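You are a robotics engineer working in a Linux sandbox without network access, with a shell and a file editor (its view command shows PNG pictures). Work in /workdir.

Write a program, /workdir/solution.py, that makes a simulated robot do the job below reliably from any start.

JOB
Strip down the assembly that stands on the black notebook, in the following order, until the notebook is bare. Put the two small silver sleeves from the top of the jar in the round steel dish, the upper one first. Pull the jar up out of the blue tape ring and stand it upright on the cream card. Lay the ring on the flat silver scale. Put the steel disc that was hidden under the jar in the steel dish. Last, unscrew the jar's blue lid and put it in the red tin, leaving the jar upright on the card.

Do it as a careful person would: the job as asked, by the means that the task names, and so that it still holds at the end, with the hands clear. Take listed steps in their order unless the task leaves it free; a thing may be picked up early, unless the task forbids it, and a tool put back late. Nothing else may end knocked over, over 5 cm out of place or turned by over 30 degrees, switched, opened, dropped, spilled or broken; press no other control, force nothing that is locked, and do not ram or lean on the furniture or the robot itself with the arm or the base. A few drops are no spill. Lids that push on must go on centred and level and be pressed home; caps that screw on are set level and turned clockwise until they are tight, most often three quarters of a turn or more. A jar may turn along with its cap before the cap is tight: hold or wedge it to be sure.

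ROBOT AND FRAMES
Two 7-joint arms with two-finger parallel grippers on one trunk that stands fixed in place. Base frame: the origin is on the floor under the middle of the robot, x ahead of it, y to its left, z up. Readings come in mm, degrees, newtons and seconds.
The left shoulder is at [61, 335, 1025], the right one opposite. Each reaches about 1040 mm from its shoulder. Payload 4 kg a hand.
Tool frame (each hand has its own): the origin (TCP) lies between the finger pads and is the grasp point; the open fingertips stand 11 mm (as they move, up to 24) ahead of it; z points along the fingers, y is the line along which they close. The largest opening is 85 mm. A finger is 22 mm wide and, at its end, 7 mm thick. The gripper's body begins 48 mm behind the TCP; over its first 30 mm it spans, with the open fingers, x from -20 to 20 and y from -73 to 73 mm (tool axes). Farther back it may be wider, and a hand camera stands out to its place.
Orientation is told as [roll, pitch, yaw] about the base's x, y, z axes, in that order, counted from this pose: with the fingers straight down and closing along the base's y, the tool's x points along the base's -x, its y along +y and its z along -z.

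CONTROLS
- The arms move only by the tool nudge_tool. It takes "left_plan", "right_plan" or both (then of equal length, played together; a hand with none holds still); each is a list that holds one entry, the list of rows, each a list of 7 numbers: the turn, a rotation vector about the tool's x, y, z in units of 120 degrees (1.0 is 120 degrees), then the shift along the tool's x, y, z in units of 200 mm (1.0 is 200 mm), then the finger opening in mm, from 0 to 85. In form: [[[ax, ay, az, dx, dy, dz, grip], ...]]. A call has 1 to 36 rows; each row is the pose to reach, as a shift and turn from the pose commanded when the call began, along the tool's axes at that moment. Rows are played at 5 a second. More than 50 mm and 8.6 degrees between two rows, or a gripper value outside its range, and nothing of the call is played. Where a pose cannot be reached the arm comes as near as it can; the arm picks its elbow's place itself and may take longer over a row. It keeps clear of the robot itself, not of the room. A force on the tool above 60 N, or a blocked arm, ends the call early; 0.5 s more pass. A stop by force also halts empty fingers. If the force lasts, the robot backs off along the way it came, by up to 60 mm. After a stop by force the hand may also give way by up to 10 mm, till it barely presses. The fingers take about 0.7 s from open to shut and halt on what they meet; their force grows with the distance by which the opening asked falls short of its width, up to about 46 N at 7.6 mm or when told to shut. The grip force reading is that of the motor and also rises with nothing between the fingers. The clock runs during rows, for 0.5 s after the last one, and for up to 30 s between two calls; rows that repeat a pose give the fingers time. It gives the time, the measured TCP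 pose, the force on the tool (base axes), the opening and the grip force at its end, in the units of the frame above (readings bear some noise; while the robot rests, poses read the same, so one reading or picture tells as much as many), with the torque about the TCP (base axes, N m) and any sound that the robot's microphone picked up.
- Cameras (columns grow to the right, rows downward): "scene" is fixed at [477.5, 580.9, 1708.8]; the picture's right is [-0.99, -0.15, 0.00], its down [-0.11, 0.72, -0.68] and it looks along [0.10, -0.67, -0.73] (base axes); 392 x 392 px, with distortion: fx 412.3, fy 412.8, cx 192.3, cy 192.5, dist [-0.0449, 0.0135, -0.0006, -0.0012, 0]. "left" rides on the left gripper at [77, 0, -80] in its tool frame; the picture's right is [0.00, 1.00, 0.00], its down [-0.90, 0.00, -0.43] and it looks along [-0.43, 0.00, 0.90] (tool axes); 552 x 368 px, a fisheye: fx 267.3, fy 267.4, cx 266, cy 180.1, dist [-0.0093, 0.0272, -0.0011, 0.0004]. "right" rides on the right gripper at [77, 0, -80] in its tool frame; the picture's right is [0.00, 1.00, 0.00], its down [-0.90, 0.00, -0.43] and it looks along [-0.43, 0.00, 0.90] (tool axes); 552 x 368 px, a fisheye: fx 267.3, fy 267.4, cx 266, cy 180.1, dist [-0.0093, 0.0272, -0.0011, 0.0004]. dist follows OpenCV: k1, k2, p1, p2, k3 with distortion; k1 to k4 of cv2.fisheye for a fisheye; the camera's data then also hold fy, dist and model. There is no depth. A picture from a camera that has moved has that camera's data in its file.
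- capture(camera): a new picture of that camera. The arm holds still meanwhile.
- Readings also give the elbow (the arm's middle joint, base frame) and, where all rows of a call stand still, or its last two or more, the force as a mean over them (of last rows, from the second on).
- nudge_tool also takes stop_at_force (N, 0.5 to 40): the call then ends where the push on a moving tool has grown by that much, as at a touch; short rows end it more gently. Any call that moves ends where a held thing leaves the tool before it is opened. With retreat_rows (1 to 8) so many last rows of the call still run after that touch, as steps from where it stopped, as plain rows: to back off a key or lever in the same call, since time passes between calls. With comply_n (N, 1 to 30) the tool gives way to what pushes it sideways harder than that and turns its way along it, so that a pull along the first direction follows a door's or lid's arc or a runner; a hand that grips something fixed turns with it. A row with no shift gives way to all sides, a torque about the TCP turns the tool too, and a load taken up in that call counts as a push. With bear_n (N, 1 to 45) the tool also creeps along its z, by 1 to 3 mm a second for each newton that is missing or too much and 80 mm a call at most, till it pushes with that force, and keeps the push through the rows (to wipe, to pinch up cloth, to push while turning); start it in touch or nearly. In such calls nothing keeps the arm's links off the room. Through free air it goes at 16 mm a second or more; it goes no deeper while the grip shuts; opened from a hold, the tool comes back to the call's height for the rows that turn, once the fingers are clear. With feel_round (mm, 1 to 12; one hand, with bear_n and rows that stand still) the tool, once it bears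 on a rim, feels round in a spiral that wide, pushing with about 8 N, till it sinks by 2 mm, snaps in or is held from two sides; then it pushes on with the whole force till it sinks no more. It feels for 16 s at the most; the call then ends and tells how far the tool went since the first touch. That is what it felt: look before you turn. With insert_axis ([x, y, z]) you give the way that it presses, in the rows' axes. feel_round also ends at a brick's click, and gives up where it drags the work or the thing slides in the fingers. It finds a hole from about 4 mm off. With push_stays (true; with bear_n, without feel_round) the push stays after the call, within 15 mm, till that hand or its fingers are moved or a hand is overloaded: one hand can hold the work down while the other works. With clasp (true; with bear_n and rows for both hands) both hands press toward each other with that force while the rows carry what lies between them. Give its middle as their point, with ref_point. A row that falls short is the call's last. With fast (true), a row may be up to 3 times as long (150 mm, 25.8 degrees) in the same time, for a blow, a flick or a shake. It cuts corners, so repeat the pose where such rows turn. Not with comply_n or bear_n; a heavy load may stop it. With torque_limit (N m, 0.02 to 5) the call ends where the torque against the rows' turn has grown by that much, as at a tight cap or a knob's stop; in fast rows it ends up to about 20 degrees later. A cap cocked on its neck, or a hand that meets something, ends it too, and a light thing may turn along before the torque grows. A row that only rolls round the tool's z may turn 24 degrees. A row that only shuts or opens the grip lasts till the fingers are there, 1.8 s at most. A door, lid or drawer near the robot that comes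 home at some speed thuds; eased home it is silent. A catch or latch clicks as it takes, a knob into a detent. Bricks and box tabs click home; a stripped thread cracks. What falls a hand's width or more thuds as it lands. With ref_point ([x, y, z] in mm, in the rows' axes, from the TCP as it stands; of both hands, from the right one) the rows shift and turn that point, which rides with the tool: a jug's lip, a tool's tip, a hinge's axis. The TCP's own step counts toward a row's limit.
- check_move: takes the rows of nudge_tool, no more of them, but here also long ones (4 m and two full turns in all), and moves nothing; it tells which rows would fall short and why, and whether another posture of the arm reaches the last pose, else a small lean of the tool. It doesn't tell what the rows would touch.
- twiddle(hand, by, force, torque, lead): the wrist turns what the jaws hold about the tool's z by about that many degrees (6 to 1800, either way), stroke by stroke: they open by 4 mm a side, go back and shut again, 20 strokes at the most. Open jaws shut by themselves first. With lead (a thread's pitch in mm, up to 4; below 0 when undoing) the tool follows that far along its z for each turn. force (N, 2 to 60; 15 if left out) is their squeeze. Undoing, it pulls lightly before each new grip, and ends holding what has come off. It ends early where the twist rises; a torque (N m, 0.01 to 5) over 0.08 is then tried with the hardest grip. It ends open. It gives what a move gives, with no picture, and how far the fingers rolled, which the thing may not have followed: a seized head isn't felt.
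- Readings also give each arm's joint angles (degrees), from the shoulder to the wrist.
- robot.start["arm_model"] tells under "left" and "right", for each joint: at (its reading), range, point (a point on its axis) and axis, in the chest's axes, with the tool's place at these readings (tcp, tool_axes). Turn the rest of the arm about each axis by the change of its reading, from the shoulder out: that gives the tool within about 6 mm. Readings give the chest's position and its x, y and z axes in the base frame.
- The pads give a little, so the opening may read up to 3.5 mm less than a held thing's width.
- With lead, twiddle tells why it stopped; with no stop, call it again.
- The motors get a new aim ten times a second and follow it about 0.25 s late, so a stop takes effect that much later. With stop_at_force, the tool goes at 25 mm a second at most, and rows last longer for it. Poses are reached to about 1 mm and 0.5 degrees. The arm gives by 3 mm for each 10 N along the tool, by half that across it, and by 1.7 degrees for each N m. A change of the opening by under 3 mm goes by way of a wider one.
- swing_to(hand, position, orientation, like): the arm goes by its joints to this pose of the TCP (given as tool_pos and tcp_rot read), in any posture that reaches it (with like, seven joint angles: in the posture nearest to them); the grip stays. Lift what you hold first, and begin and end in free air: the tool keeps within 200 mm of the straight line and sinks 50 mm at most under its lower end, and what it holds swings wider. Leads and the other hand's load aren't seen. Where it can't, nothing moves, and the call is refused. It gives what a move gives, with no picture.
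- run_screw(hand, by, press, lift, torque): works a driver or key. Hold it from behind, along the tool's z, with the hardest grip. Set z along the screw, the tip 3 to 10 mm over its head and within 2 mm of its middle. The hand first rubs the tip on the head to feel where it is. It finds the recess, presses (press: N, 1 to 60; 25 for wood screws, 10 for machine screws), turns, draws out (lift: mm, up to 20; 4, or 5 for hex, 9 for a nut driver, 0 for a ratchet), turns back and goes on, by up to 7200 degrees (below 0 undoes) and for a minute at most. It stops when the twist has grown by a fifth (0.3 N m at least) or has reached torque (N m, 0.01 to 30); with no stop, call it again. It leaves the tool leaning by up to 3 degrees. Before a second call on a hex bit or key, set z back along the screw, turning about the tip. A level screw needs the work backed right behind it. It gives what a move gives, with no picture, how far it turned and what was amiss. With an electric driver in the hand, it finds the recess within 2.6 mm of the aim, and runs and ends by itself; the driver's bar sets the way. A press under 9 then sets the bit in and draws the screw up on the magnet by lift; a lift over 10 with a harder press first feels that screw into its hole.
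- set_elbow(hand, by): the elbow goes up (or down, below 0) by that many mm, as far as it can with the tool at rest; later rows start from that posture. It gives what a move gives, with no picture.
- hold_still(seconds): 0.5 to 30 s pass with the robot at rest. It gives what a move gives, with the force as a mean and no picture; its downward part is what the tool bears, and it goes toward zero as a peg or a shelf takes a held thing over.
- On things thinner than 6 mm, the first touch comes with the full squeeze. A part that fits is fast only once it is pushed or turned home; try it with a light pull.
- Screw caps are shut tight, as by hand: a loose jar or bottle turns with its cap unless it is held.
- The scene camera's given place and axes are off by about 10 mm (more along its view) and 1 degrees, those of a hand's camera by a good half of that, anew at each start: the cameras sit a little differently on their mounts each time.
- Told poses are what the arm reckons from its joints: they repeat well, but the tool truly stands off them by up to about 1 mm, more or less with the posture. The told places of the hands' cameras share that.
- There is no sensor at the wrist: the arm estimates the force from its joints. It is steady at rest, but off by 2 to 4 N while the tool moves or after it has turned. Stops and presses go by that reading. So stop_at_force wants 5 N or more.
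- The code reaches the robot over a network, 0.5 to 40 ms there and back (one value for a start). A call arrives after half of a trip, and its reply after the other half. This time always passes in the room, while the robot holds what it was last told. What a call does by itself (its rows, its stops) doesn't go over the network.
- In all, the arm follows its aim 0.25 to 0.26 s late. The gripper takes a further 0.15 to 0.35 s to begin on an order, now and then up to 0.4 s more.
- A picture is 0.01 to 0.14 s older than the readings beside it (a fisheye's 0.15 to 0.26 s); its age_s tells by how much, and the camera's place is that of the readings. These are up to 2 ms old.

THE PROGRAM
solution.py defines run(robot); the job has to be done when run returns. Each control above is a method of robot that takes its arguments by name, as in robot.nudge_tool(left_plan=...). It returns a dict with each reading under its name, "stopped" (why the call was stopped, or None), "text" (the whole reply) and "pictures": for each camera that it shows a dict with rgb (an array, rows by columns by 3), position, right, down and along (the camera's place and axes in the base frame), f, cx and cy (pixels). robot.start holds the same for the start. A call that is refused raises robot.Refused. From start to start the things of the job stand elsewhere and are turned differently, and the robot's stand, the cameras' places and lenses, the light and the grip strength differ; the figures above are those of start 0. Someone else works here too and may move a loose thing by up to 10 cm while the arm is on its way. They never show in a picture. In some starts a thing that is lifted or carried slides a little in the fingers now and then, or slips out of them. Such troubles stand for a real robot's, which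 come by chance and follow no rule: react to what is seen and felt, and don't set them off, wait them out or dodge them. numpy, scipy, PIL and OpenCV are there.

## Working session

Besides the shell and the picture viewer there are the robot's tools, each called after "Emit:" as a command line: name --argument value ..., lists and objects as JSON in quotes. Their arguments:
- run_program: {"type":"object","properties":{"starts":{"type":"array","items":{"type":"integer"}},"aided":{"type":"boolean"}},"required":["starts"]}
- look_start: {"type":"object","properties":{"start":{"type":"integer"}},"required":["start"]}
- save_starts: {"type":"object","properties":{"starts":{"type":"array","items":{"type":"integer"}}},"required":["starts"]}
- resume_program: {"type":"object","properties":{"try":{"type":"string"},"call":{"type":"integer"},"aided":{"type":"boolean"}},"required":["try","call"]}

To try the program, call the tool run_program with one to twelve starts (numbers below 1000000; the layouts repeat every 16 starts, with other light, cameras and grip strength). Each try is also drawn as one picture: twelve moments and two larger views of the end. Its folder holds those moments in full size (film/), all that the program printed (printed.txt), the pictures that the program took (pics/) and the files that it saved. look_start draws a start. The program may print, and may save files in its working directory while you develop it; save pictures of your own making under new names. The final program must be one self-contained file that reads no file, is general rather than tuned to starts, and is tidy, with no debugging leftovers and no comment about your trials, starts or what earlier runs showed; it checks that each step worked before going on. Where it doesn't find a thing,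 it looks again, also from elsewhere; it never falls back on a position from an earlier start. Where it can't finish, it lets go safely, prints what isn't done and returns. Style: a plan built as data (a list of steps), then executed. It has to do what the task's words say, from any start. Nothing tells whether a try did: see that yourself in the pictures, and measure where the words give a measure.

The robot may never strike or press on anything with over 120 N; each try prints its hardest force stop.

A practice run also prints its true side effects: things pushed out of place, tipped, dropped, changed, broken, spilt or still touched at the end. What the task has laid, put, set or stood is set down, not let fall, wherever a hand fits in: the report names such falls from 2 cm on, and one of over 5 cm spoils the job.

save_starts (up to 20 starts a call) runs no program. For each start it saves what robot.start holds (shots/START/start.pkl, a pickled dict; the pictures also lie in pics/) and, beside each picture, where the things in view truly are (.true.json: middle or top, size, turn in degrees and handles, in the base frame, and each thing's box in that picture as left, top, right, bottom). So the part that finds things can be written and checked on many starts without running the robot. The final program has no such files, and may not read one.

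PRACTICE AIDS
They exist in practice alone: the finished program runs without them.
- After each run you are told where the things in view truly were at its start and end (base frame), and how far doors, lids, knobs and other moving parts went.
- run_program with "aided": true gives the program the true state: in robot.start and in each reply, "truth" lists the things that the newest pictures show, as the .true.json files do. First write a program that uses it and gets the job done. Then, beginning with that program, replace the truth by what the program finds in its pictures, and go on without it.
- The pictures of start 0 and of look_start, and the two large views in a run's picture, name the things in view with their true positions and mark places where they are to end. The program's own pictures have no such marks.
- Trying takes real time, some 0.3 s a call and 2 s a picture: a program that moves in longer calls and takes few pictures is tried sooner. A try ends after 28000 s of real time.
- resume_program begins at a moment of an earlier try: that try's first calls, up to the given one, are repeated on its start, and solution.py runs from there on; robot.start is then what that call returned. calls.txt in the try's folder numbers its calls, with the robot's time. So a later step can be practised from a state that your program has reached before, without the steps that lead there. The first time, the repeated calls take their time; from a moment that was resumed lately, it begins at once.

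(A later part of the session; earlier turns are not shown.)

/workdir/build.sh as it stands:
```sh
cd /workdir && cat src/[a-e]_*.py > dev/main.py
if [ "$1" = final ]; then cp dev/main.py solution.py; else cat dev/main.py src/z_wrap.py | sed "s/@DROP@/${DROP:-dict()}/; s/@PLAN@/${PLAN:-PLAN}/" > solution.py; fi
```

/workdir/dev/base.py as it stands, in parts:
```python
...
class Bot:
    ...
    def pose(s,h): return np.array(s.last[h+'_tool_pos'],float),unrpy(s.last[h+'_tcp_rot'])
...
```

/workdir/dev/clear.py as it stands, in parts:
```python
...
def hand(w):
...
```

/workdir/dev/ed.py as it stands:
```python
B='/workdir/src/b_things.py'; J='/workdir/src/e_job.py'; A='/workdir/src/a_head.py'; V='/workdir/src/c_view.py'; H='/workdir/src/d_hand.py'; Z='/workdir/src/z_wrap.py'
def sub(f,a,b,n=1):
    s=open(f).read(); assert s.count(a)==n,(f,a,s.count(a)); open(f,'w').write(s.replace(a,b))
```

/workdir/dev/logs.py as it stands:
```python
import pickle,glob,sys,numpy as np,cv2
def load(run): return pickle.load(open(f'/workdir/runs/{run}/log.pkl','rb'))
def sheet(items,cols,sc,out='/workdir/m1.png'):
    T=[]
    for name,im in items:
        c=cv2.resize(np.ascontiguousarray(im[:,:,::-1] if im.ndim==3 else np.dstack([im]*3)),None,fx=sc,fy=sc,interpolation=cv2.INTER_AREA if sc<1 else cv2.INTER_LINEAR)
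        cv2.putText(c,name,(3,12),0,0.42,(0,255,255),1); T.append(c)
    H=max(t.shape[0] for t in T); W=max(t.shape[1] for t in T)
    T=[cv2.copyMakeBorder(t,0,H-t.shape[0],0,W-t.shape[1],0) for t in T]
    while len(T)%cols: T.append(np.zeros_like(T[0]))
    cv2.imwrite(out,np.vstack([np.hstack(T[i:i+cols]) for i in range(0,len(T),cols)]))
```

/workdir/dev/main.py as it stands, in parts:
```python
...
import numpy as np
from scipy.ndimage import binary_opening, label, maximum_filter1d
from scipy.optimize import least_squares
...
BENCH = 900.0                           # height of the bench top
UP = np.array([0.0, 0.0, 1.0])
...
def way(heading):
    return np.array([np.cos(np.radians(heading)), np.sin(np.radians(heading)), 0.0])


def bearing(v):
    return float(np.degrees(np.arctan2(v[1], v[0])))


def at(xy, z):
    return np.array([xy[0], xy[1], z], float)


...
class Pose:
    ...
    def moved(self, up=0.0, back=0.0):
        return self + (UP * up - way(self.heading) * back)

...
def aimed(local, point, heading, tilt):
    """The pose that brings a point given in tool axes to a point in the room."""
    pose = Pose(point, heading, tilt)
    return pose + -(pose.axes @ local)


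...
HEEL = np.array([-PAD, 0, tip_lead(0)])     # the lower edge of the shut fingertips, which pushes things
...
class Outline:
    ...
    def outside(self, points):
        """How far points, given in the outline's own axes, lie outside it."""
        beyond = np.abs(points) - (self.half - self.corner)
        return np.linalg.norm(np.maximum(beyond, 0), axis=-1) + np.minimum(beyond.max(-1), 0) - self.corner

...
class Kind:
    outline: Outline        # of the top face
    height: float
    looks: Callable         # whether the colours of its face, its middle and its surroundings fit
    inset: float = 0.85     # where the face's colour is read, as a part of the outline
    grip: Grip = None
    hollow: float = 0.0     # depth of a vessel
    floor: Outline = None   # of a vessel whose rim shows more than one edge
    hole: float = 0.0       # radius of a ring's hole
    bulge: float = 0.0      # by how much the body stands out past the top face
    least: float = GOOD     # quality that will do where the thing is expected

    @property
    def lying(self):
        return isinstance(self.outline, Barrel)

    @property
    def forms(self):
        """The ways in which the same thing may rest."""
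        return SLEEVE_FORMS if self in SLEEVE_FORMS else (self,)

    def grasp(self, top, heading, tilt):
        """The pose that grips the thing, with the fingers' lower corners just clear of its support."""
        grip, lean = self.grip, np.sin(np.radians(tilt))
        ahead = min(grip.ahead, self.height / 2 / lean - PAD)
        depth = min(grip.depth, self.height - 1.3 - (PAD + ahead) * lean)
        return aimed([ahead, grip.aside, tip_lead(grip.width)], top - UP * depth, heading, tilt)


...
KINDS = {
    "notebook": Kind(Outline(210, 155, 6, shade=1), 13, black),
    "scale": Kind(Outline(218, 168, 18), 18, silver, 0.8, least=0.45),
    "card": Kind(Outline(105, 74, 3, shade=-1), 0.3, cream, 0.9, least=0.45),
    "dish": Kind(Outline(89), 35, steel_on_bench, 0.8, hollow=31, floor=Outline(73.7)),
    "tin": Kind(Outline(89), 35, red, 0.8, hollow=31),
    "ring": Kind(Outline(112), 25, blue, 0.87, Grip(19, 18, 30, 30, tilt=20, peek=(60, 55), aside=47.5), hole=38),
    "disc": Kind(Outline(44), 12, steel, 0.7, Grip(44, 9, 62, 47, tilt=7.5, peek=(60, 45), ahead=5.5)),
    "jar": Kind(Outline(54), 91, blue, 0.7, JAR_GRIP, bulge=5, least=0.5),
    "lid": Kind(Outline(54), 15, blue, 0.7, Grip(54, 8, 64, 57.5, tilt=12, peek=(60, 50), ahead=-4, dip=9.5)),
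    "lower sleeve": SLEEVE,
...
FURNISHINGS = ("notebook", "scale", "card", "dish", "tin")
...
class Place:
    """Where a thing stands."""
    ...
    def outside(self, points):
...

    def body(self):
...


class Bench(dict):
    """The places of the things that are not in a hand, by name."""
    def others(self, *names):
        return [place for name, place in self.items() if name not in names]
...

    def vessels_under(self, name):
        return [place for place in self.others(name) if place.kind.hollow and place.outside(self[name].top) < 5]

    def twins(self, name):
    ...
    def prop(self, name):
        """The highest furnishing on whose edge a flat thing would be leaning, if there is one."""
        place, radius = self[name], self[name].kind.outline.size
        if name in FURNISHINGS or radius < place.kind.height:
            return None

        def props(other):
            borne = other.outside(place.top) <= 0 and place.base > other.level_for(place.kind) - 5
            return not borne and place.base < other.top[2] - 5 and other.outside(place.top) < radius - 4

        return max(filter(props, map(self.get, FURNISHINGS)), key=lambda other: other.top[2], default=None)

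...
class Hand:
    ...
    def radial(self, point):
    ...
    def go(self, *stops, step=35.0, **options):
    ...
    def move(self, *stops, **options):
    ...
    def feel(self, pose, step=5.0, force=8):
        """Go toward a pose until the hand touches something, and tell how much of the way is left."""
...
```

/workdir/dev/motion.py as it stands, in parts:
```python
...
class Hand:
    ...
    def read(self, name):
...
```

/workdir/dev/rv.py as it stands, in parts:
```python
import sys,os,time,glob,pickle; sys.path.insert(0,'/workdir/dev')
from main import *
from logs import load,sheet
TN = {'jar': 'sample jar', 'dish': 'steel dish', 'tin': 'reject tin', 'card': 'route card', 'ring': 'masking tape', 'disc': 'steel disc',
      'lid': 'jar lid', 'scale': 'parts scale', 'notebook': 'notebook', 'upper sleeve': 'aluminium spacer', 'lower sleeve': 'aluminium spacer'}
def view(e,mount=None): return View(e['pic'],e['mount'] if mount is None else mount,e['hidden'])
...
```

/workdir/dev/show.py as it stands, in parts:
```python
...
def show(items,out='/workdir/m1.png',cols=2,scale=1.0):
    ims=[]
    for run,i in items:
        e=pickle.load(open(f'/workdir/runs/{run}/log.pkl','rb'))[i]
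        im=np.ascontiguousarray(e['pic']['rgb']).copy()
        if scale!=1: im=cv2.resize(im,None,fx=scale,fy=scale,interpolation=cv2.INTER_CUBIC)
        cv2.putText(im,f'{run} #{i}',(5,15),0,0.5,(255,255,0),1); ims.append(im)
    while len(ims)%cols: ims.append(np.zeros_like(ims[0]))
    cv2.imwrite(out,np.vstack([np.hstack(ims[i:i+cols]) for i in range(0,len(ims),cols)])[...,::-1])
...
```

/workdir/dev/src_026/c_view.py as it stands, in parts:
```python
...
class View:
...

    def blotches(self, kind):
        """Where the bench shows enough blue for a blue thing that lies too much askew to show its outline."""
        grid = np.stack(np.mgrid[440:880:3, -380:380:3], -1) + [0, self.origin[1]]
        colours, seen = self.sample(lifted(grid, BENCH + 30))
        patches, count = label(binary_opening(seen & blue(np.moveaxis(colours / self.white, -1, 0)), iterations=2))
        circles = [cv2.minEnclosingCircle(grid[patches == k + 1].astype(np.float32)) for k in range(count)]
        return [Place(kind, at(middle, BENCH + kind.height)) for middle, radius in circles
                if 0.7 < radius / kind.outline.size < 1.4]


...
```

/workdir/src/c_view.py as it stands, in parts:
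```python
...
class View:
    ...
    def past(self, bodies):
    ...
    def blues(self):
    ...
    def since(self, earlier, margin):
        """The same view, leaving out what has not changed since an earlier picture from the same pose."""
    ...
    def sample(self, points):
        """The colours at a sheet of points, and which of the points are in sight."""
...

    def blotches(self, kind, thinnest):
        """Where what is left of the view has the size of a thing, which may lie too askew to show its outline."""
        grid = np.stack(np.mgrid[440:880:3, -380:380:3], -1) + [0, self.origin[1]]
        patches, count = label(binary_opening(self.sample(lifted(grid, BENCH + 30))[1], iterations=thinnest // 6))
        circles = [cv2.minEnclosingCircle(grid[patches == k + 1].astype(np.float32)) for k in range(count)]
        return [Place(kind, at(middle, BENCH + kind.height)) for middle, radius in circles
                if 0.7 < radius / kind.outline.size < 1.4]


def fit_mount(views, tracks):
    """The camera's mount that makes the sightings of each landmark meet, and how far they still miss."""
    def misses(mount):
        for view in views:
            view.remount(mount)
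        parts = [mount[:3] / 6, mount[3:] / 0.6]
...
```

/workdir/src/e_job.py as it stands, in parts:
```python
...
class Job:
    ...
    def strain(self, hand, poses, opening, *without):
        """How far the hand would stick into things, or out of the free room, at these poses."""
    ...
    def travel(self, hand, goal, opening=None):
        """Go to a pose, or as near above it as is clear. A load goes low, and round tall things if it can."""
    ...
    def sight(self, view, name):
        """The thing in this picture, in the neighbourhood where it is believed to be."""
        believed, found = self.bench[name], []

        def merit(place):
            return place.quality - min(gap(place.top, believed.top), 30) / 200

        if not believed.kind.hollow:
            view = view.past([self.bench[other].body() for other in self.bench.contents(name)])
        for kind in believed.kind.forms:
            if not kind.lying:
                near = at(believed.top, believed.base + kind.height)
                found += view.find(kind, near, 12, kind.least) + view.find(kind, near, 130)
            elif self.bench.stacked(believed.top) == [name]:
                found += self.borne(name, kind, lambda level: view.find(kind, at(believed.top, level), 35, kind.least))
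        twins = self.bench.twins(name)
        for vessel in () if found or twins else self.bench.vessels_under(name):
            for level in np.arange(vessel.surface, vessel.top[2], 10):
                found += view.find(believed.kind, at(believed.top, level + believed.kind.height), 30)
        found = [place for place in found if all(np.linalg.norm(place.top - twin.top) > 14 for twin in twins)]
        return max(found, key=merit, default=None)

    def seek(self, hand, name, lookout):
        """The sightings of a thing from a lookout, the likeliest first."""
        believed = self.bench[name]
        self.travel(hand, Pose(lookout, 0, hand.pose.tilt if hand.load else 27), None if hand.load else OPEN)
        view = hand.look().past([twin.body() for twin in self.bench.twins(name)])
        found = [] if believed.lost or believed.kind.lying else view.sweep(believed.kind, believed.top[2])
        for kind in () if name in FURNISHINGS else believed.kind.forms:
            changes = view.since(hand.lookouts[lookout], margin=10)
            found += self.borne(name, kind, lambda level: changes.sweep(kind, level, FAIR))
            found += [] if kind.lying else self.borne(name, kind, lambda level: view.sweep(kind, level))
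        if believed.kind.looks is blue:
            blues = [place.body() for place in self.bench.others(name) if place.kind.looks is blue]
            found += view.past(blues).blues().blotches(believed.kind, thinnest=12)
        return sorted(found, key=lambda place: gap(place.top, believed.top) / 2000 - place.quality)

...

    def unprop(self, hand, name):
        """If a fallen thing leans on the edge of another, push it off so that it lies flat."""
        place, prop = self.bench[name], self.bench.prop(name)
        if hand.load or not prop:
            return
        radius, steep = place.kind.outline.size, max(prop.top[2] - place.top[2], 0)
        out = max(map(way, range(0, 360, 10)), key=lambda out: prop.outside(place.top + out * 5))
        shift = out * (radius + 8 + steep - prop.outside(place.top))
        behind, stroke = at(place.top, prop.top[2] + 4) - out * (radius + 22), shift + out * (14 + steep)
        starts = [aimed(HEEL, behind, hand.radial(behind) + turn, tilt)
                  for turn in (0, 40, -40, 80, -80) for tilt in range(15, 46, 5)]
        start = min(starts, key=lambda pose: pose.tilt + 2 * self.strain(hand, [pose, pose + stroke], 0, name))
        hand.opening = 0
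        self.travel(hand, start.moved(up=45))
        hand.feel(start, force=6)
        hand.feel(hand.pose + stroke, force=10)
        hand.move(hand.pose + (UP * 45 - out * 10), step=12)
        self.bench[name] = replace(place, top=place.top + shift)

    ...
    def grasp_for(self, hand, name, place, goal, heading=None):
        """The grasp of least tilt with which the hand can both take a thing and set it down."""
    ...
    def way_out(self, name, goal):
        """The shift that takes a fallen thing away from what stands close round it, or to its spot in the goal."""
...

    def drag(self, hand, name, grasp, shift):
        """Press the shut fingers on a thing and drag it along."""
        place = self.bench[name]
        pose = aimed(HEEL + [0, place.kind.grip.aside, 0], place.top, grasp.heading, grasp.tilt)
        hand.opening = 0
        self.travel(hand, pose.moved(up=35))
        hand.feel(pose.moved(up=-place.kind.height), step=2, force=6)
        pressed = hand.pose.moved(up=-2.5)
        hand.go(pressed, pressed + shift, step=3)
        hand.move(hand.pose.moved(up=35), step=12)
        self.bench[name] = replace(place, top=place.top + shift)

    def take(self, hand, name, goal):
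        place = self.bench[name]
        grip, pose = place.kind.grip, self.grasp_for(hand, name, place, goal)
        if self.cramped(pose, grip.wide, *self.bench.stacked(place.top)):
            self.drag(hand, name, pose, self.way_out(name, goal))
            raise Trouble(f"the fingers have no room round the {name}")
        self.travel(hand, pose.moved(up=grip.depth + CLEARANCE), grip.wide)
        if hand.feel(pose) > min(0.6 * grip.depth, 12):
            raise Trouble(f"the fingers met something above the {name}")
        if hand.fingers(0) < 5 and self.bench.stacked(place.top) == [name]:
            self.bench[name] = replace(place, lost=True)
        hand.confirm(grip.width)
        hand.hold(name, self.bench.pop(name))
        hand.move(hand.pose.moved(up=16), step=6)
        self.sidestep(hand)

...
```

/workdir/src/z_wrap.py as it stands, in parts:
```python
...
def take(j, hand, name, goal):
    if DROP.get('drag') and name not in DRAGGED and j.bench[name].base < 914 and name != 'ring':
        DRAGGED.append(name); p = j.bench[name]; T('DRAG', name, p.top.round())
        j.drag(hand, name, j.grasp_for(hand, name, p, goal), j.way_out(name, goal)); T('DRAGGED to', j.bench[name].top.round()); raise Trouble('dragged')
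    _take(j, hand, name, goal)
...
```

View /workdir/m1.png

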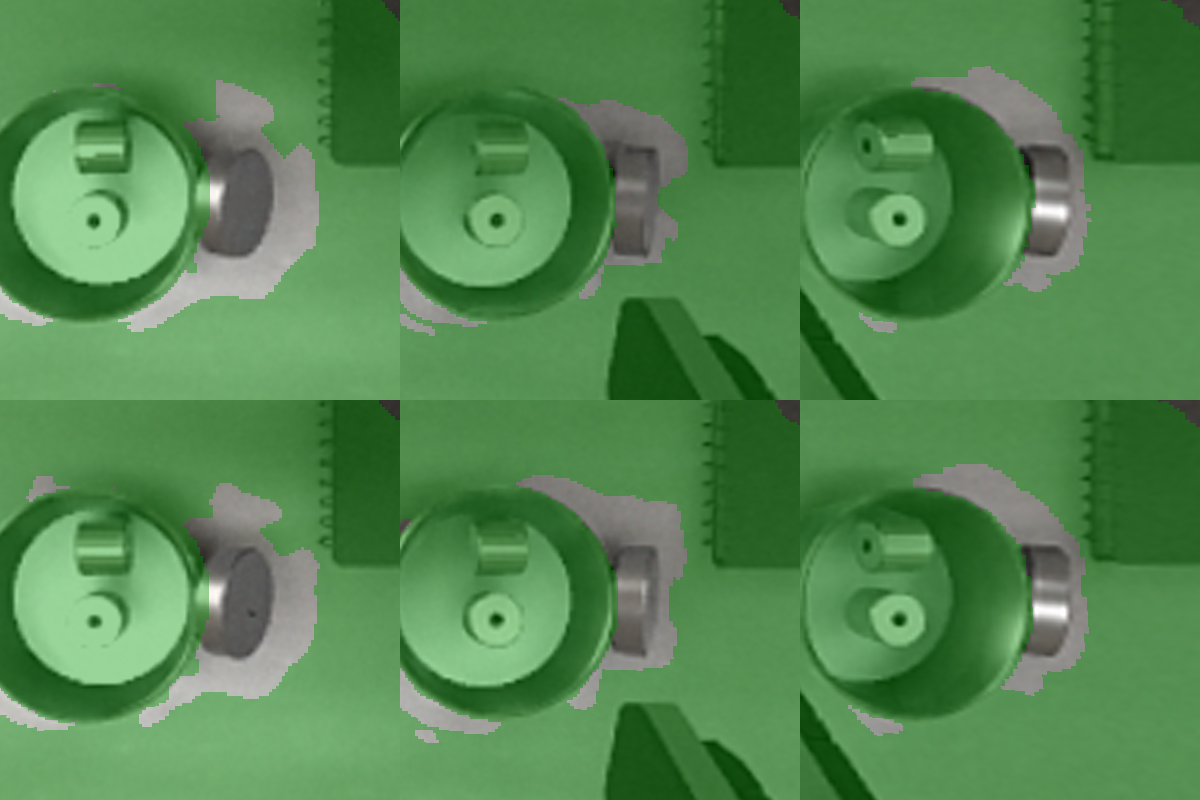

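```bash
cd /workdir && cat > /tmp/t8.py <<'EOF'
import sys; sys.path.insert(0,'/workdir/dev')
from rv import *
import glob
from scipy.ndimage import gaussian_filter1d
for d in sorted(glob.glob('/workdir/runs/02[3-6]_*')):
    try: L=pickle.load(open(d+'/log.pkl','rb'))
    except Exception: continue
    for i,e in enumerate(L):
        if 'seek' not in e or e['seek'][0]!='disc' or len(e['seek'])<3 or i>90: continue
        name,ref,b=e['seek']
        v=view(e); r=view(L[ref],e['mount'])
        bench=Bench({n:Place(KINDS[n],t,y,lost=l) for n,(t,y,l) in b.items()})
        ves=bench['dish']
        # plain: how much the wall's surroundings differ from their own median
        w=v.past([ves.body()])
        spokes=np.stack([ves.edge(s) for s in np.linspace(1.1,1.6,8)])-UP*13
        col,seen=w.sample(spokes); ch=v.since(r,0).sample(spokes)[1]
        edge=np.abs(np.diff(col.mean(2),axis=0)).mean(0)+np.abs(np.gradient(col.mean(2),axis=1)).mean(0)
        diff=np.abs(col-r.sample(spokes)[0]*(v.white/r.white)).mean(2)*seen*ch
        out=[]
        for f in ((seen*ch).mean(0),diff.mean(0),edge*(seen*ch).mean(0)):
            g=gaussian_filter1d(f.astype(float),5,mode='wrap'); out.append((spokes[3,g.argmax()][:2].round().tolist(),round(float(g.max()),2)))
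        print(d[-12:],i,out,'true',[(t['centre'][:2],t['tilt']) for t in e['truth'] if t['name']=='steel disc'])
EOF
python3 /tmp/t8.py
```

```text
023_start130 41 [([722.0, 494.0], 0.0), ([722.0, 494.0], 0.0), ([722.0, 494.0], 0.0)] true [([666.0, 172.0], 0)]
023_start130 43 [([722.0, 494.0], 0.0), ([722.0, 494.0], 0.0), ([722.0, 494.0], 0.0)] true [([677.0, 378.0], 0)]
025_start144 35 [([602.0, 228.0], 0.06), ([716.0, 219.0], 0.32), ([602.0, 228.0], 0.23)] true [([730.0, -32.0], 0)]
025_start144 37 [([613.0, 250.0], 0.19), ([619.0, 257.0], 1.29), ([617.0, 255.0], 1.12)] true [([730.0, -31.0], 0)]
025_start151 35 [([701.0, 331.0], 0.16), ([743.0, 360.0], 1.78), ([733.0, 348.0], 0.84)] true [([652.0, 246.0], 19)]
026_start149 43 [([855.0, 554.0], 0.53), ([850.0, 562.0], 35.56), ([853.0, 557.0], 16.72)] true [([695.0, 331.0], 0)]
026_start151 40 [([646.0, 409.0], 0.26), ([654.0, 356.0], 5.84), ([658.0, 430.0], 1.12)] true [([688.0, 405.0], 15)]
026_start151 45 [([720.0, 446.0], 0.32), ([644.0, 403.0], 2.5), ([720.0, 446.0], 3.03)] true [([688.0, 405.0], 15)]
026_start151 50 [([646.0, 409.0], 0.27), ([648.0, 415.0], 11.63), ([755.0, 415.0], 2.03)] true [([688.0, 405.0], 15)]
026_start151 55 [([648.0, 415.0], 0.24), ([656.0, 354.0], 5.5), ([645.0, 406.0], 1.06)] true [([688.0, 405.0], 15)]
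026_start151 64 [([717.0, 447.0], 0.27), ([644.0, 403.0], 3.29), ([717.0, 447.0], 2.89)] true [([688.0, 405.0], 15)]
026_start151 73 [([646.0, 409.0], 0.23), ([647.0, 412.0], 8.48), ([675.0, 443.0], 1.55)] true [([688.0, 405.0], 15)]
026_start151 85 [([643.0, 394.0], 0.28), ([653.0, 359.0], 5.19), ([643.0, 394.0], 1.14)] true [([688.0, 405.0], 15)]
026_start153 52 [([590.0, 159.0], 0.99), ([590.0, 159.0], 53.44), ([587.0, 160.0], 22.63)] true [([591.0, 162.0], 62)]
026_start153 61 [([602.0, 161.0], 0.81), ([547.0, 257.0], 15.48), ([602.0, 161.0], 14.93)] true [([591.0, 162.0], 62)]
026_start153 66 [([617.0, 166.0], 0.7), ([593.0, 160.0], 22.37), ([587.0, 160.0], 29.46)] true [([591.0, 162.0], 62)]
026_start153 71 [([593.0, 160.0], 0.99), ([590.0, 159.0], 53.97), ([590.0, 159.0], 23.34)] true [([591.0, 162.0], 62)]
026_start153 80 [([605.0, 161.0], 0.83), ([547.0, 257.0], 17.86), ([599.0, 160.0], 17.81)] true [([591.0, 162.0], 62)]
026_start153 89 [([614.0, 165.0], 0.68), ([593.0, 160.0], 22.08), ([584.0, 160.0], 28.46)] true [([591.0, 162.0], 62)]
026_start157 44 [([681.0, 152.0], 0.76), ([689.0, 147.0], 20.06), ([764.0, 231.0], 7.81)] true [([655.0, 127.0], 180)]
```

```bash
cd /workdir && cat > /tmp/e4.py <<'EOF'
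import sys; sys.path.insert(0,'/workdir/dev')
from ed import *
sub(V,"    def blotches(self, kind, thinnest):","    def blotches(self, kind):")
sub(V,"[1], iterations=thinnest // 6))","[1], iterations=2))")
sub(V,'''                if 0.7 < radius / kind.outline.size < 1.4]
''','''                if 0.7 < radius / kind.outline.size < 1.4]

    def beside(self, kind, vessel):
        """Where a broad patch is left of the view just outside a vessel, on which a thing may be leaning."""
        spokes = np.stack([vessel.edge(scale) for scale in np.linspace(1.1, 1.6, 8)]) - UP * 13
        filled = gaussian_filter1d(self.past([vessel.body()]).sample(spokes)[1].mean(0), 5, mode="wrap")
        return [Place(kind, at(spokes[3, filled.argmax()], BENCH + kind.height), quality=0.5)] * int(filled.max() > 0.8)
''')
sub(V,'''        return [Place(kind, at(spokes[3, filled.argmax()], BENCH + kind.height), quality=0.5)] * int(filled.max() > 0.8)
''','''        top = at(spokes[3, filled.argmax()], BENCH + kind.height)
        return [Place(kind, top, quality=0.5)] if filled.max() > 0.8 else []
''')
sub(A,"from scipy.ndimage import binary_opening, label, maximum_filter1d","from scipy.ndimage import binary_opening, gaussian_filter1d, label, maximum_filter1d")
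sub(J,'''.blues().blotches(believed.kind, thinnest=12)
''','''.blues().blotches(believed.kind)
        elif believed.lost and believed.kind.flat:
            for vessel in self.bench.vessels_at(name, within=70):
                found += view.since(hand.lookouts[lookout], margin=0).beside(believed.kind, vessel)
''')
sub(J,"self.bench.vessels_under(name)","self.bench.vessels_at(name, within=5)")
sub(B,'''    def vessels_under(self, name):
        return [place for place in self.others(name) if place.kind.hollow and place.outside(self[name].top) < 5]
''','''    def vessels_at(self, name, within):
        return [place for place in self.others(name) if place.kind.hollow and place.outside(self[name].top) < within]
''')
sub(B,'''    @property
    def forms(self):
''','''    @property
    def flat(self):
        return self.outline.size > self.height

    @property
    def forms(self):
''')
sub(B,"        if name in FURNISHINGS or radius < place.kind.height:\n","        if name in FURNISHINGS or not place.kind.flat:\n")
sub(J,'''        shift = out * (radius + 8 + steep - prop.outside(place.top))
        behind, stroke = at(place.top, prop.top[2] + 4) - out * (radius + 22), shift + out * (14 + steep)
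        starts = [aimed(HEEL, behind, hand.radial(behind) + turn, tilt)
                  for turn in (0, 40, -40, 80, -80) for tilt in range(15, 46, 5)]
        start = min(starts, key=lambda pose: pose.tilt + 2 * self.strain(hand, [pose, pose + stroke], 0, name))
        hand.opening = 0
''','''        shift = out * (radius + 8 + steep - prop.outside(place.top))
        if radius < 0.7 * prop.kind.height:     # too little of it sticks up over the edge to be pushed
            return self.drag(hand, name, shift)
        behind, stroke = at(place.top, prop.top[2] + 4) - out * (radius + 22), shift + out * (14 + steep)
        start = self.heel_at(hand, name, behind, stroke)
        hand.opening = 0
''')
sub(J,'''    def unprop(self, hand, name):
''','''    def heel_at(self, hand, name, point, stroke):
        """The easiest pose from which the shut fingers make a stroke at a thing, beginning at a point."""
        starts = [aimed(HEEL, point, hand.radial(point) + turn, tilt)
                  for turn in (0, 40, -40, 80, -80) for tilt in range(15, 46, 5)]
        return min(starts, key=lambda pose: pose.tilt + 2 * self.strain(hand, [pose, pose + stroke], 0, name))

    def drag(self, hand, name, shift):
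        """Press the shut fingers on a thing and drag it along."""
        place = self.bench[name]
        start = self.heel_at(hand, name, place.top + way(bearing(shift)) * place.kind.grip.aside, shift)
        hand.opening = 0
        self.travel(hand, start.moved(up=40))
        if hand.feel(start.moved(up=2 - place.kind.height), step=2, force=6) > 1:
            pressed = hand.pose.moved(up=-2.5)
            hand.go(pressed, pressed + shift, step=3)
            self.bench[name] = replace(place, top=place.top + shift)
        hand.move(hand.pose.moved(up=35), step=12)

    def unprop(self, hand, name):
''')
s=open(J).read(); a=s.index('    def drag(self, hand, name, grasp, shift):'); b=s.index('    def take(self')
open(J,'w').write(s[:a]+s[b:])
sub(J,"self.drag(hand, name, pose, self.way_out(name, goal))","self.drag(hand, name, self.way_out(name, goal))")
sub(Z,"j.drag(hand, name, j.grasp_for(hand, name, p, goal), j.way_out(name, goal))","j.drag(hand, name, j.way_out(name, goal))")
# 7
sub(B,"tilt=7.5, peek=(60, 45)","tilt=7.5, peek=(50, 82)")
sub(B,"tilt=12, peek=(60, 50), ahead=-4","tilt=12, peek=(50, 76), ahead=-4")
EOF
python3 /tmp/e4.py && sh build.sh && python3 dev/mock.py 2>&1 | cut -c1-200
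```

```text
0 [ 526. -213.] up z1081 d0 x630 h-12 0.2s | lo z1061 d-0 x630 h0 0.2s | ja z1009 d-0 x526 h90 0.3s | ri z1008 d0 x627 h-3 0.3s | di z979 d-0 x580 h0 0.2s
1 [612. -61.] up z1081 d0 x622 h5 0.2s | lo z1061 d0 x622 h0 0.2s | ja z1009 d0 x548 h26 0.2s | ri z1008 d-120 x576 h7 0.3s | di z979 d-0 x619 h0 0.2s
2 [603.   8.] up z1081 d-0 x649 h18 0.3s | lo z1061 d-0 x648 h0 0.3s | ja z1008 d-0 x587 h77 0.3s | ri z1008 d-60 x610 h11 0.3s | di z979 d0 x598 h0 0.3s
3 [ 643. -136.] up z1080 d0 x662 h-3 0.2s | lo z1060 d-0 x662 h0 0.2s | ja z1009 d0 x583 h34 0.2s | ri z1008 d-90 x626 h-1 0.3s | di z980 d-0 x659 h0 0.2s
4 [525. -60.] up z1081 d0 x564 h7 0.3s | lo z1061 d-0 x564 h0 0.2s | ja z1009 d0 x490 h61 0.2s | ri z1008 d-90 x518 h8 0.3s | di z979 d-0 x556 h0 0.3s
5 [542.   4.] up z1079 d-0 x660 h15 0.2s | lo z1060 d-0 x660 h0 0.2s | ja z1008 d-0 x529 h80 0.3s | ri z1007 d-0 x615 h13 0.3s | di z980 d-0 x659 h0 0.3s
6 [ 624. -187.] up z1081 d-0 x580 h0 0.3s | lo z1061 d0 x581 h0 0.3s | ja z1009 d0 x588 h60 0.3s | ri z1008 d-90 x627 h-3 0.3s | di z979 d-0 x599 h-75 0.3s
7 [612.  -7.] up z1081 d-0 x646 h5 0.2s | lo z1061 d0 x646 h0 0.2s | ja z1009 d-0 x576 h61 0.2s | ri z1008 d-90 x598 h12 0.3s | di z979 d-0 x615 h0 0.2s
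8 [564. -68.] up z1079 d-0 x594 h8 0.3s | lo z1060 d0 x595 h0 0.2s | ja z1009 d-0 x526 h58 0.2s | ri z1008 d-90 x553 h8 0.3s | di z980 d0 x593 h0 0.2s
9 [ 546. -167.] up z1081 d-0 x556 h-12 0.2s | lo z1061 d-0 x556 h0 0.2s | ja z1009 d0 x532 h79 0.3s | ri z1008 d-0 x662 h2 0.2s | di z979 d0 x534 h-45 0.3s
10 [578. -71.] up z1081 d0 x595 h12 0.3s | lo z1061 d0 x594 h0 0.3s | ja z1009 d-0 x525 h42 0.2s | ri z1008 d-90 x557 h8 0.3s | di z979 d0 x544 h0 0.3s
11 [608. -16.] up z1079 d-0 x662 h-9 0.2s | lo z1060 d-0 x663 h0 0.2s | ja z1008 d0 x571 h60 0.2s | ri z1008 d-60 x619 h11 0.3s | di z980 d-0 x661 h0 0.2s
12 [764. -55.] up z1081 d0 x583 h7 0.3s | lo z1061 d0 x583 h0 0.3s | ja z1009 d0 x609 h22 0.2s | ri z1008 d0 x560 h7 0.3s | di z979 d0 x533 h0 0.3s
13 [492. -90.] up z1080 d0 x649 h-12 0.2s | lo z1060 d0 x649 h0 0.2s | ja z1009 d0 x473 h75 0.2s | ri z1008 d0 x610 h2 0.2s | di z980 d-0 x629 h0 0.2s
14 [538. -70.] up z1081 d-0 x536 h2 0.3s | lo z1061 d0 x536 h0 0.2s | ja z1009 d0 x518 h74 0.3s | ri z1008 d-60 x558 h8 0.3s | di z979 d0 x513 h-45 0.3s
15 [584. -66.] up z1081 d-0 x591 h-6 0.2s | lo z1061 d-0 x591 h0 0.3s | ja z1009 d-0 x520 h27 0.3s | ri z1008 d-120 x555 h8 0.3s | di z979 d0 x541 h0 0.2s
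```

```bash
cd /workdir && DROP="{'disc':4,'lid':1}" sh build.sh
```

```text
(no output)
```

Emit:
run_program --starts '[160,161,166,169,172,174]' --aided true

```text
start 160: the program ran to its end; ended at 564 s after 347 calls; force stops 0; side effects: dish was pushed out of place; picture: runs/027_start160/film.png
truly, at the start (base frame, mm): aluminium spacer middle [670.0, -6.0, 1046.0], turned -90.0 degrees; steel dish middle [661.0, 210.0, 918.0], turned 131.0 degrees; aluminium spacer middle [670.0, -6.0, 1026.0], turned -90.0 degrees; sample jar middle [670.0, -6.0, 969.0], turned -90.0 degrees; route card middle [526.0, -213.0, 900.0], turned 92.0 degrees; masking tape middle [670.0, -6.0, 925.0], turned -90.0 degrees; parts scale pan top [688.0, -366.0, 918.0], turned -90.0 degrees; steel disc middle [670.0, -6.0, 919.0], turned -90.0 degrees; reject tin middle [668.0, -197.0, 918.0], turned 101.0 degrees; jar lid middle [670.0, -6.0, 1009.0], turned -90.0 degrees; notebook middle [670.0, -6.0, 906.0], turned -90.0 degrees
truly, at the end (base frame, mm): aluminium spacer middle [746.0, 251.0, 914.0], turned -64.0 degrees; steel dish middle [721.0, 246.0, 918.0], turned 138.0 degrees; aluminium spacer middle [734.0, 269.0, 914.0], turned 10.0 degrees; sample jar middle [526.0, -214.0, 944.0], turned -104.0 degrees; route card middle [526.0, -213.0, 900.0], turned 92.0 degrees; masking tape middle [681.0, -364.0, 930.0], turned 154.0 degrees; parts scale pan top [688.0, -366.0, 918.0], turned -90.0 degrees; steel disc middle [670.0, 208.0, 906.0], turned -159.0 degrees; reject tin middle [667.0, -203.0, 918.0], turned 105.0 degrees; parts scale tare button middle [584.0, -421.0, 919.0], slid to -0.0 (shut 0.0, open 2.0); parts scale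 middle [670.0, -366.0, 909.0], turned -90.0 degrees; jar lid middle [526.0, -214.0, 984.0], turned -104.0 degrees; vee block middle [790.0, 494.0, 914.0], turned -90.0 degrees; orange switch cable middle [913.0, -554.0, 1069.0]; aluminium tag middle [775.0, 594.0, 901.0], turned -93.0 degrees; aluminium tag middle [830.0, 594.0, 901.0], turned -89.0 degrees
truly, parts that move: parts scale tare button slides from 0 (shut) to 2 (open) mm: -0 at the start, -0 to -0 on the way, -0 at the end
While trying to lay the ring on the scale: the ring slipped out of the fingers
While trying to put the disc in the dish: the disc slipped out of the fingers
While trying to put the disc in the dish: the disc slipped out of the fingers
While trying to put the disc in the dish: the disc slipped out of the fingers
While trying to put the disc in the dish: the fingers have no room round the disc
While trying to put the disc in the dish: the fingers have no room round the disc
While trying to put the disc in the dish: the fingers have no room round the disc
While trying to put the disc in the dish: the fingers have no room round the disc
Not done: put the disc in the dish; unscrew the lid; put the lid in the tin; leave the jar upright on the card

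start 161: the program ran to its end; ended at 592 s after 360 calls; force stops 0; side effects: none; picture: runs/027_start161/film.png
truly, at the start (base frame, mm): aluminium spacer middle [627.0, 100.0, 1046.0], turned -90.0 degrees; steel dish middle [765.0, 391.0, 918.0], turned -66.0 degrees; aluminium spacer middle [627.0, 100.0, 1026.0], turned -90.0 degrees; sample jar middle [627.0, 100.0, 969.0], turned -90.0 degrees; route card middle [612.0, -61.0, 900.0], turned 180.0 degrees; masking tape middle [627.0, 100.0, 925.0], turned -90.0 degrees; parts scale pan top [645.0, -260.0, 918.0], turned -90.0 degrees; steel disc middle [627.0, 100.0, 919.0], turned -90.0 degrees; reject tin middle [808.0, -138.0, 918.0], turned 7.0 degrees; jar lid middle [627.0, 100.0, 1009.0], turned -90.0 degrees; parts scale tare button middle [541.0, -315.0, 919.0], slid to -0.0 (shut 0.0, open 2.0); parts scale middle [627.0, -260.0, 909.0], turned -90.0 degrees; notebook middle [627.0, 100.0, 906.0], turned -90.0 degrees
truly, at the end (base frame, mm): aluminium spacer middle [745.0, 373.0, 914.0], turned -62.0 degrees; steel dish middle [765.0, 389.0, 918.0], turned -66.0 degrees; aluminium spacer middle [739.0, 396.0, 914.0], turned -23.0 degrees; sample jar middle [613.0, -61.0, 944.0], turned -96.0 degrees; route card middle [612.0, -61.0, 900.0], turned 180.0 degrees; masking tape middle [640.0, -259.0, 930.0], turned -124.0 degrees; parts scale pan top [645.0, -260.0, 918.0], turned -90.0 degrees; steel disc middle [779.0, 386.0, 910.0], turned -7.0 degrees; reject tin middle [807.0, -139.0, 918.0], turned 7.0 degrees; parts scale tare button middle [541.0, -315.0, 919.0], slid to -0.0 (shut 0.0, open 2.0); parts scale middle [627.0, -260.0, 909.0], turned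 -90.0 degrees; orange switch cable middle [913.0, -504.0, 1069.0]; vee block middle [747.0, 600.0, 914.0], turned -90.0 degrees; notebook middle [627.0, 100.0, 906.0], turned -90.0 degrees; sample stand middle [857.0, 600.0, 912.0], turned -90.0 degrees; aluminium tag middle [732.0, 700.0, 901.0], turned -93.0 degrees
truly, parts that move: parts scale tare button slides from 0 (shut) to 2 (open) mm: -0 at the start, -0 to -0 on the way, -0 at the end; start button slides from 0 (shut) to 4 (open) mm: -0 at the start, -0 to -0 on the way, -0 at the end
While trying to put the disc in the dish: the disc slipped out of the fingers
While trying to put the disc in the dish: the disc slipped out of the fingers
While trying to put the disc in the dish: the disc slipped out of the fingers
While trying to put the disc in the dish: the left hand closed to 0 mm, not 44 mm
While trying to put the disc in the dish: the disc slipped out of the fingers
While trying to put the lid in the tin: the lid slipped out of the fingers
The job is done.

start 166: the program ran to its end; ended at 531 s after 302 calls; force stops 0; side effects: none; picture: runs/027_start166/film.png
truly, at the start (base frame, mm): aluminium spacer middle [670.0, -2.0, 1046.0], turned -90.0 degrees; steel dish middle [612.0, 338.0, 918.0], turned -78.0 degrees; aluminium spacer middle [670.0, -2.0, 1026.0], turned -90.0 degrees; sample jar middle [670.0, -2.0, 969.0], turned -90.0 degrees; route card middle [624.0, -187.0, 900.0], turned 167.0 degrees; masking tape middle [670.0, -2.0, 925.0], turned -90.0 degrees; parts scale pan top [688.0, -362.0, 918.0], turned -90.0 degrees; steel disc middle [670.0, -2.0, 919.0], turned -90.0 degrees; reject tin middle [793.0, -150.0, 918.0], turned -72.0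 degrees; jar lid middle [670.0, -2.0, 1009.0], turned -90.0 degrees; notebook middle [670.0, -2.0, 906.0], turned -90.0 degrees; parts scale tare button middle [584.0, -417.0, 919.0], slid to -0.0 (shut 0.0, open 2.0)
truly, at the end (base frame, mm): aluminium spacer middle [589.0, 325.0, 914.0], turned -64.0 degrees; steel dish middle [612.0, 338.0, 918.0], turned -79.0 degrees; aluminium spacer middle [588.0, 350.0, 914.0], turned -36.0 degrees; sample jar middle [625.0, -191.0, 944.0], turned -98.0 degrees; route card middle [624.0, -187.0, 900.0], turned 167.0 degrees; masking tape middle [686.0, -360.0, 930.0], turned -125.0 degrees; parts scale pan top [688.0, -362.0, 918.0], turned -90.0 degrees; steel disc middle [623.0, 338.0, 910.0], turned 22.0 degrees; reject tin middle [793.0, -151.0, 918.0], turned -72.0 degrees; parts scale tare button middle [584.0, -417.0, 919.0], slid to -0.0 (shut 0.0, open 2.0); parts scale middle [670.0, -362.0, 909.0], turned -90.0 degrees; vee block middle [790.0, 498.0, 914.0], turned -90.0 degrees; orange switch cable middle [913.0, -554.0, 1069.0]; aluminium tag middle [775.0, 598.0, 901.0], turned -93.0 degrees; aluminium tag middle [830.0, 598.0, 901.0], turned -89.0 degrees; sample stand middle [900.0, 498.0, 912.0], turned -90.0 degrees
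truly, parts that move: parts scale tare button slides from 0 (shut) to 2 (open) mm: -0 at the start, -0 to -0 on the way, -0 at the end
While trying to put the disc in the dish: the disc slipped out of the fingers
While trying to put the disc in the dish: the disc slipped out of the fingers
While trying to put the disc in the dish: the disc slipped out of the fingers
While trying to put the disc in the dish: the disc slipped out of the fingers
While trying to put the lid in the tin: the lid slipped out of the fingers
The job is done.

start 169: the program ran to its end; ended at 524 s after 301 calls; force stops 0; side effects: none; picture: runs/027_start169/film.png
truly, at the start (base frame, mm): aluminium spacer middle [709.0, 50.0, 1046.0], turned -90.0 degrees; steel dish middle [588.0, 226.0, 918.0], turned 43.0 degrees; aluminium spacer middle [709.0, 50.0, 1026.0], turned -90.0 degrees; sample jar middle [709.0, 50.0, 969.0], turned -90.0 degrees; route card middle [546.0, -167.0, 900.0], turned -88.0 degrees; masking tape middle [709.0, 50.0, 925.0], turned -90.0 degrees; parts scale pan top [727.0, -310.0, 918.0], turned -90.0 degrees; steel disc middle [709.0, 50.0, 919.0], turned -90.0 degrees; reject tin middle [726.0, -136.0, 918.0], turned 54.0 degrees; jar lid middle [709.0, 50.0, 1009.0], turned -90.0 degrees; parts scale tare button middle [623.0, -365.0, 919.0], slid to -0.0 (shut 0.0, open 2.0)
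truly, at the end (base frame, mm): aluminium spacer middle [559.0, 220.0, 914.0], turned -86.0 degrees; steel dish middle [584.0, 227.0, 918.0], turned 43.0 degrees; aluminium spacer middle [565.0, 244.0, 914.0], turned -53.0 degrees; sample jar middle [545.0, -168.0, 944.0], turned -102.0 degrees; route card middle [546.0, -167.0, 900.0], turned -88.0 degrees; masking tape middle [724.0, -309.0, 930.0], turned -123.0 degrees; parts scale pan top [727.0, -310.0, 918.0], turned -90.0 degrees; steel disc middle [595.0, 225.0, 910.0], turned -79.0 degrees; reject tin middle [725.0, -136.0, 918.0], turned 54.0 degrees; parts scale tare button middle [623.0, -365.0, 919.0], slid to -0.0 (shut 0.0, open 2.0); parts scale middle [709.0, -310.0, 909.0], turned -90.0 degrees; orange switch cable middle [913.0, -554.0, 1069.0]; vee block middle [829.0, 550.0, 914.0], turned -90.0 degrees; jar lid middle [725.0, -136.0, 911.0], turned -128.0 degrees; notebook middle [709.0, 50.0, 906.0], turned -90.0 degrees; sample stand middle [939.0, 550.0, 912.0], turned -90.0 degrees
truly, parts that move: parts scale tare button slides from 0 (shut) to 2 (open) mm: -0 at the start, -0 to -0 on the way, -0 at the end
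While trying to put the disc in the dish: the disc slipped out of the fingers
While trying to put the disc in the dish: the disc slipped out of the fingers
While trying to put the disc in the dish: the disc slipped out of the fingers
While trying to put the disc in the dish: the disc slipped out of the fingers
While trying to put the lid in the tin: the lid slipped out of the fingers
The job is done.

start 172: the program ran to its end; ended at 544 s after 312 calls; force stops 0; side effects: none; picture: runs/027_start172/film.png
truly, at the start (base frame, mm): aluminium spacer middle [611.0, 100.0, 1046.0], turned -90.0 degrees; steel dish middle [614.0, 406.0, 918.0], turned -73.0 degrees; aluminium spacer middle [611.0, 100.0, 1026.0], turned -90.0 degrees; sample jar middle [611.0, 100.0, 969.0], turned -90.0 degrees; route card middle [764.0, -55.0, 900.0], turned 172.0 degrees; masking tape middle [611.0, 100.0, 925.0], turned -90.0 degrees; parts scale pan top [629.0, -260.0, 918.0], turned -90.0 degrees; steel disc middle [611.0, 100.0, 919.0], turned -90.0 degrees; reject tin middle [799.0, -222.0, 918.0], turned 79.0 degrees; jar lid middle [611.0, 100.0, 1009.0], turned -90.0 degrees; parts scale tare button middle [525.0, -315.0, 919.0], slid to -0.0 (shut 0.0, open 2.0); parts scale middle [611.0, -260.0, 909.0], turned -90.0 degrees; notebook middle [611.0, 100.0, 906.0], turned -90.0 degrees
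truly, at the end (base frame, mm): aluminium spacer middle [593.0, 391.0, 914.0], turned -65.0 degrees; steel dish middle [614.0, 406.0, 918.0], turned -74.0 degrees; aluminium spacer middle [590.0, 416.0, 914.0], turned -31.0 degrees; sample jar middle [763.0, -57.0, 944.0], turned -105.0 degrees; route card middle [764.0, -55.0, 900.0], turned 172.0 degrees; masking tape middle [627.0, -259.0, 930.0], turned -124.0 degrees; parts scale pan top [629.0, -260.0, 918.0], turned -90.0 degrees; steel disc middle [627.0, 407.0, 910.0], turned -45.0 degrees; reject tin middle [799.0, -223.0, 918.0], turned 79.0 degrees; parts scale tare button middle [525.0, -315.0, 919.0], slid to -0.0 (shut 0.0, open 2.0); parts scale middle [611.0, -260.0, 909.0], turned -90.0 degrees; vee block middle [731.0, 600.0, 914.0], turned -90.0 degrees; orange switch cable middle [913.0, -504.0, 1069.0]; jar lid middle [798.0, -222.0, 911.0], turned -111.0 degrees; notebook middle [611.0, 100.0, 906.0], turned -90.0 degrees; sample stand middle [841.0, 600.0, 912.0], turned -90.0 degrees
truly, parts that move: parts scale tare button slides from 0 (shut) to 2 (open) mm: -0 at the start, -0 to -0 on the way, -0 at the end; start button slides from 0 (shut) to 4 (open) mm: -0 at the start, -0 to -0 on the way, -0 at the end
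While trying to put the disc in the dish: the disc slipped out of the fingers
While trying to put the disc in the dish: the disc slipped out of the fingers
While trying to put the disc in the dish: the disc slipped out of the fingers
While trying to put the lid in the tin: the lid slipped out of the fingers
The job is done.

start 174: the program ran to its end; ended at 564 s after 325 calls; force stops 0; side effects: none; picture: runs/027_start174/film.png
truly, at the start (base frame, mm): aluminium spacer middle [609.0, 100.0, 1046.0], turned -90.0 degrees; steel dish middle [567.0, 351.0, 918.0], turned 40.0 degrees; aluminium spacer middle [609.0, 100.0, 1026.0], turned -90.0 degrees; sample jar middle [609.0, 100.0, 969.0], turned -90.0 degrees; route card middle [538.0, -70.0, 900.0], turned -101.0 degrees; masking tape middle [609.0, 100.0, 925.0], turned -90.0 degrees; parts scale pan top [627.0, -260.0, 918.0], turned -90.0 degrees; steel disc middle [609.0, 100.0, 919.0], turned -90.0 degrees; reject tin middle [801.0, -267.0, 918.0], turned 116.0 degrees; jar lid middle [609.0, 100.0, 1009.0], turned -90.0 degrees; notebook middle [609.0, 100.0, 906.0], turned -90.0 degrees; parts scale tare button middle [523.0, -315.0, 919.0], slid to -0.0 (shut 0.0, open 2.0); parts scale middle [609.0, -260.0, 909.0], turned -90.0 degrees
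truly, at the end (base frame, mm): aluminium spacer middle [557.0, 353.0, 914.0], turned -38.0 degrees; steel dish middle [575.0, 371.0, 918.0], turned 53.0 degrees; aluminium spacer middle [550.0, 376.0, 914.0], turned -22.0 degrees; sample jar middle [536.0, -72.0, 944.0], turned -99.0 degrees; route card middle [538.0, -70.0, 900.0], turned -101.0 degrees; masking tape middle [624.0, -260.0, 930.0], turned -126.0 degrees; parts scale pan top [627.0, -260.0, 918.0], turned -90.0 degrees; steel disc middle [587.0, 372.0, 910.0], turned 29.0 degrees; reject tin middle [801.0, -268.0, 918.0], turned 116.0 degrees; parts scale tare button middle [523.0, -315.0, 919.0], slid to -0.0 (shut 0.0, open 2.0); parts scale middle [609.0, -260.0, 909.0], turned -90.0 degrees; vee block middle [729.0, 600.0, 914.0], turned -90.0 degrees; orange switch cable middle [913.0, -504.0, 1069.0]; jar lid middle [801.0, -268.0, 911.0], turned 62.0 degrees; notebook middle [609.0, 100.0, 906.0], turned -90.0 degrees; sample stand middle [839.0, 600.0, 912.0], turned -90.0 degrees
truly, parts that move: parts scale tare button slides from 0 (shut) to 2 (open) mm: -0 at the start, -0 to -0 on the way, -0 at the end; start button slides from 0 (shut) to 4 (open) mm: -0 at the start, -0 to -0 on the way, -0 at the end
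While trying to put the disc in the dish: the disc slipped out of the fingers
While trying to put the disc in the dish: the disc slipped out of the fingers
While trying to put the disc in the dish: the disc slipped out of the fingers
While trying to put the disc in the dish: the disc slipped out of the fingers
While trying to put the lid in the tin: the lid slipped out of the fingers
The job is done.
```

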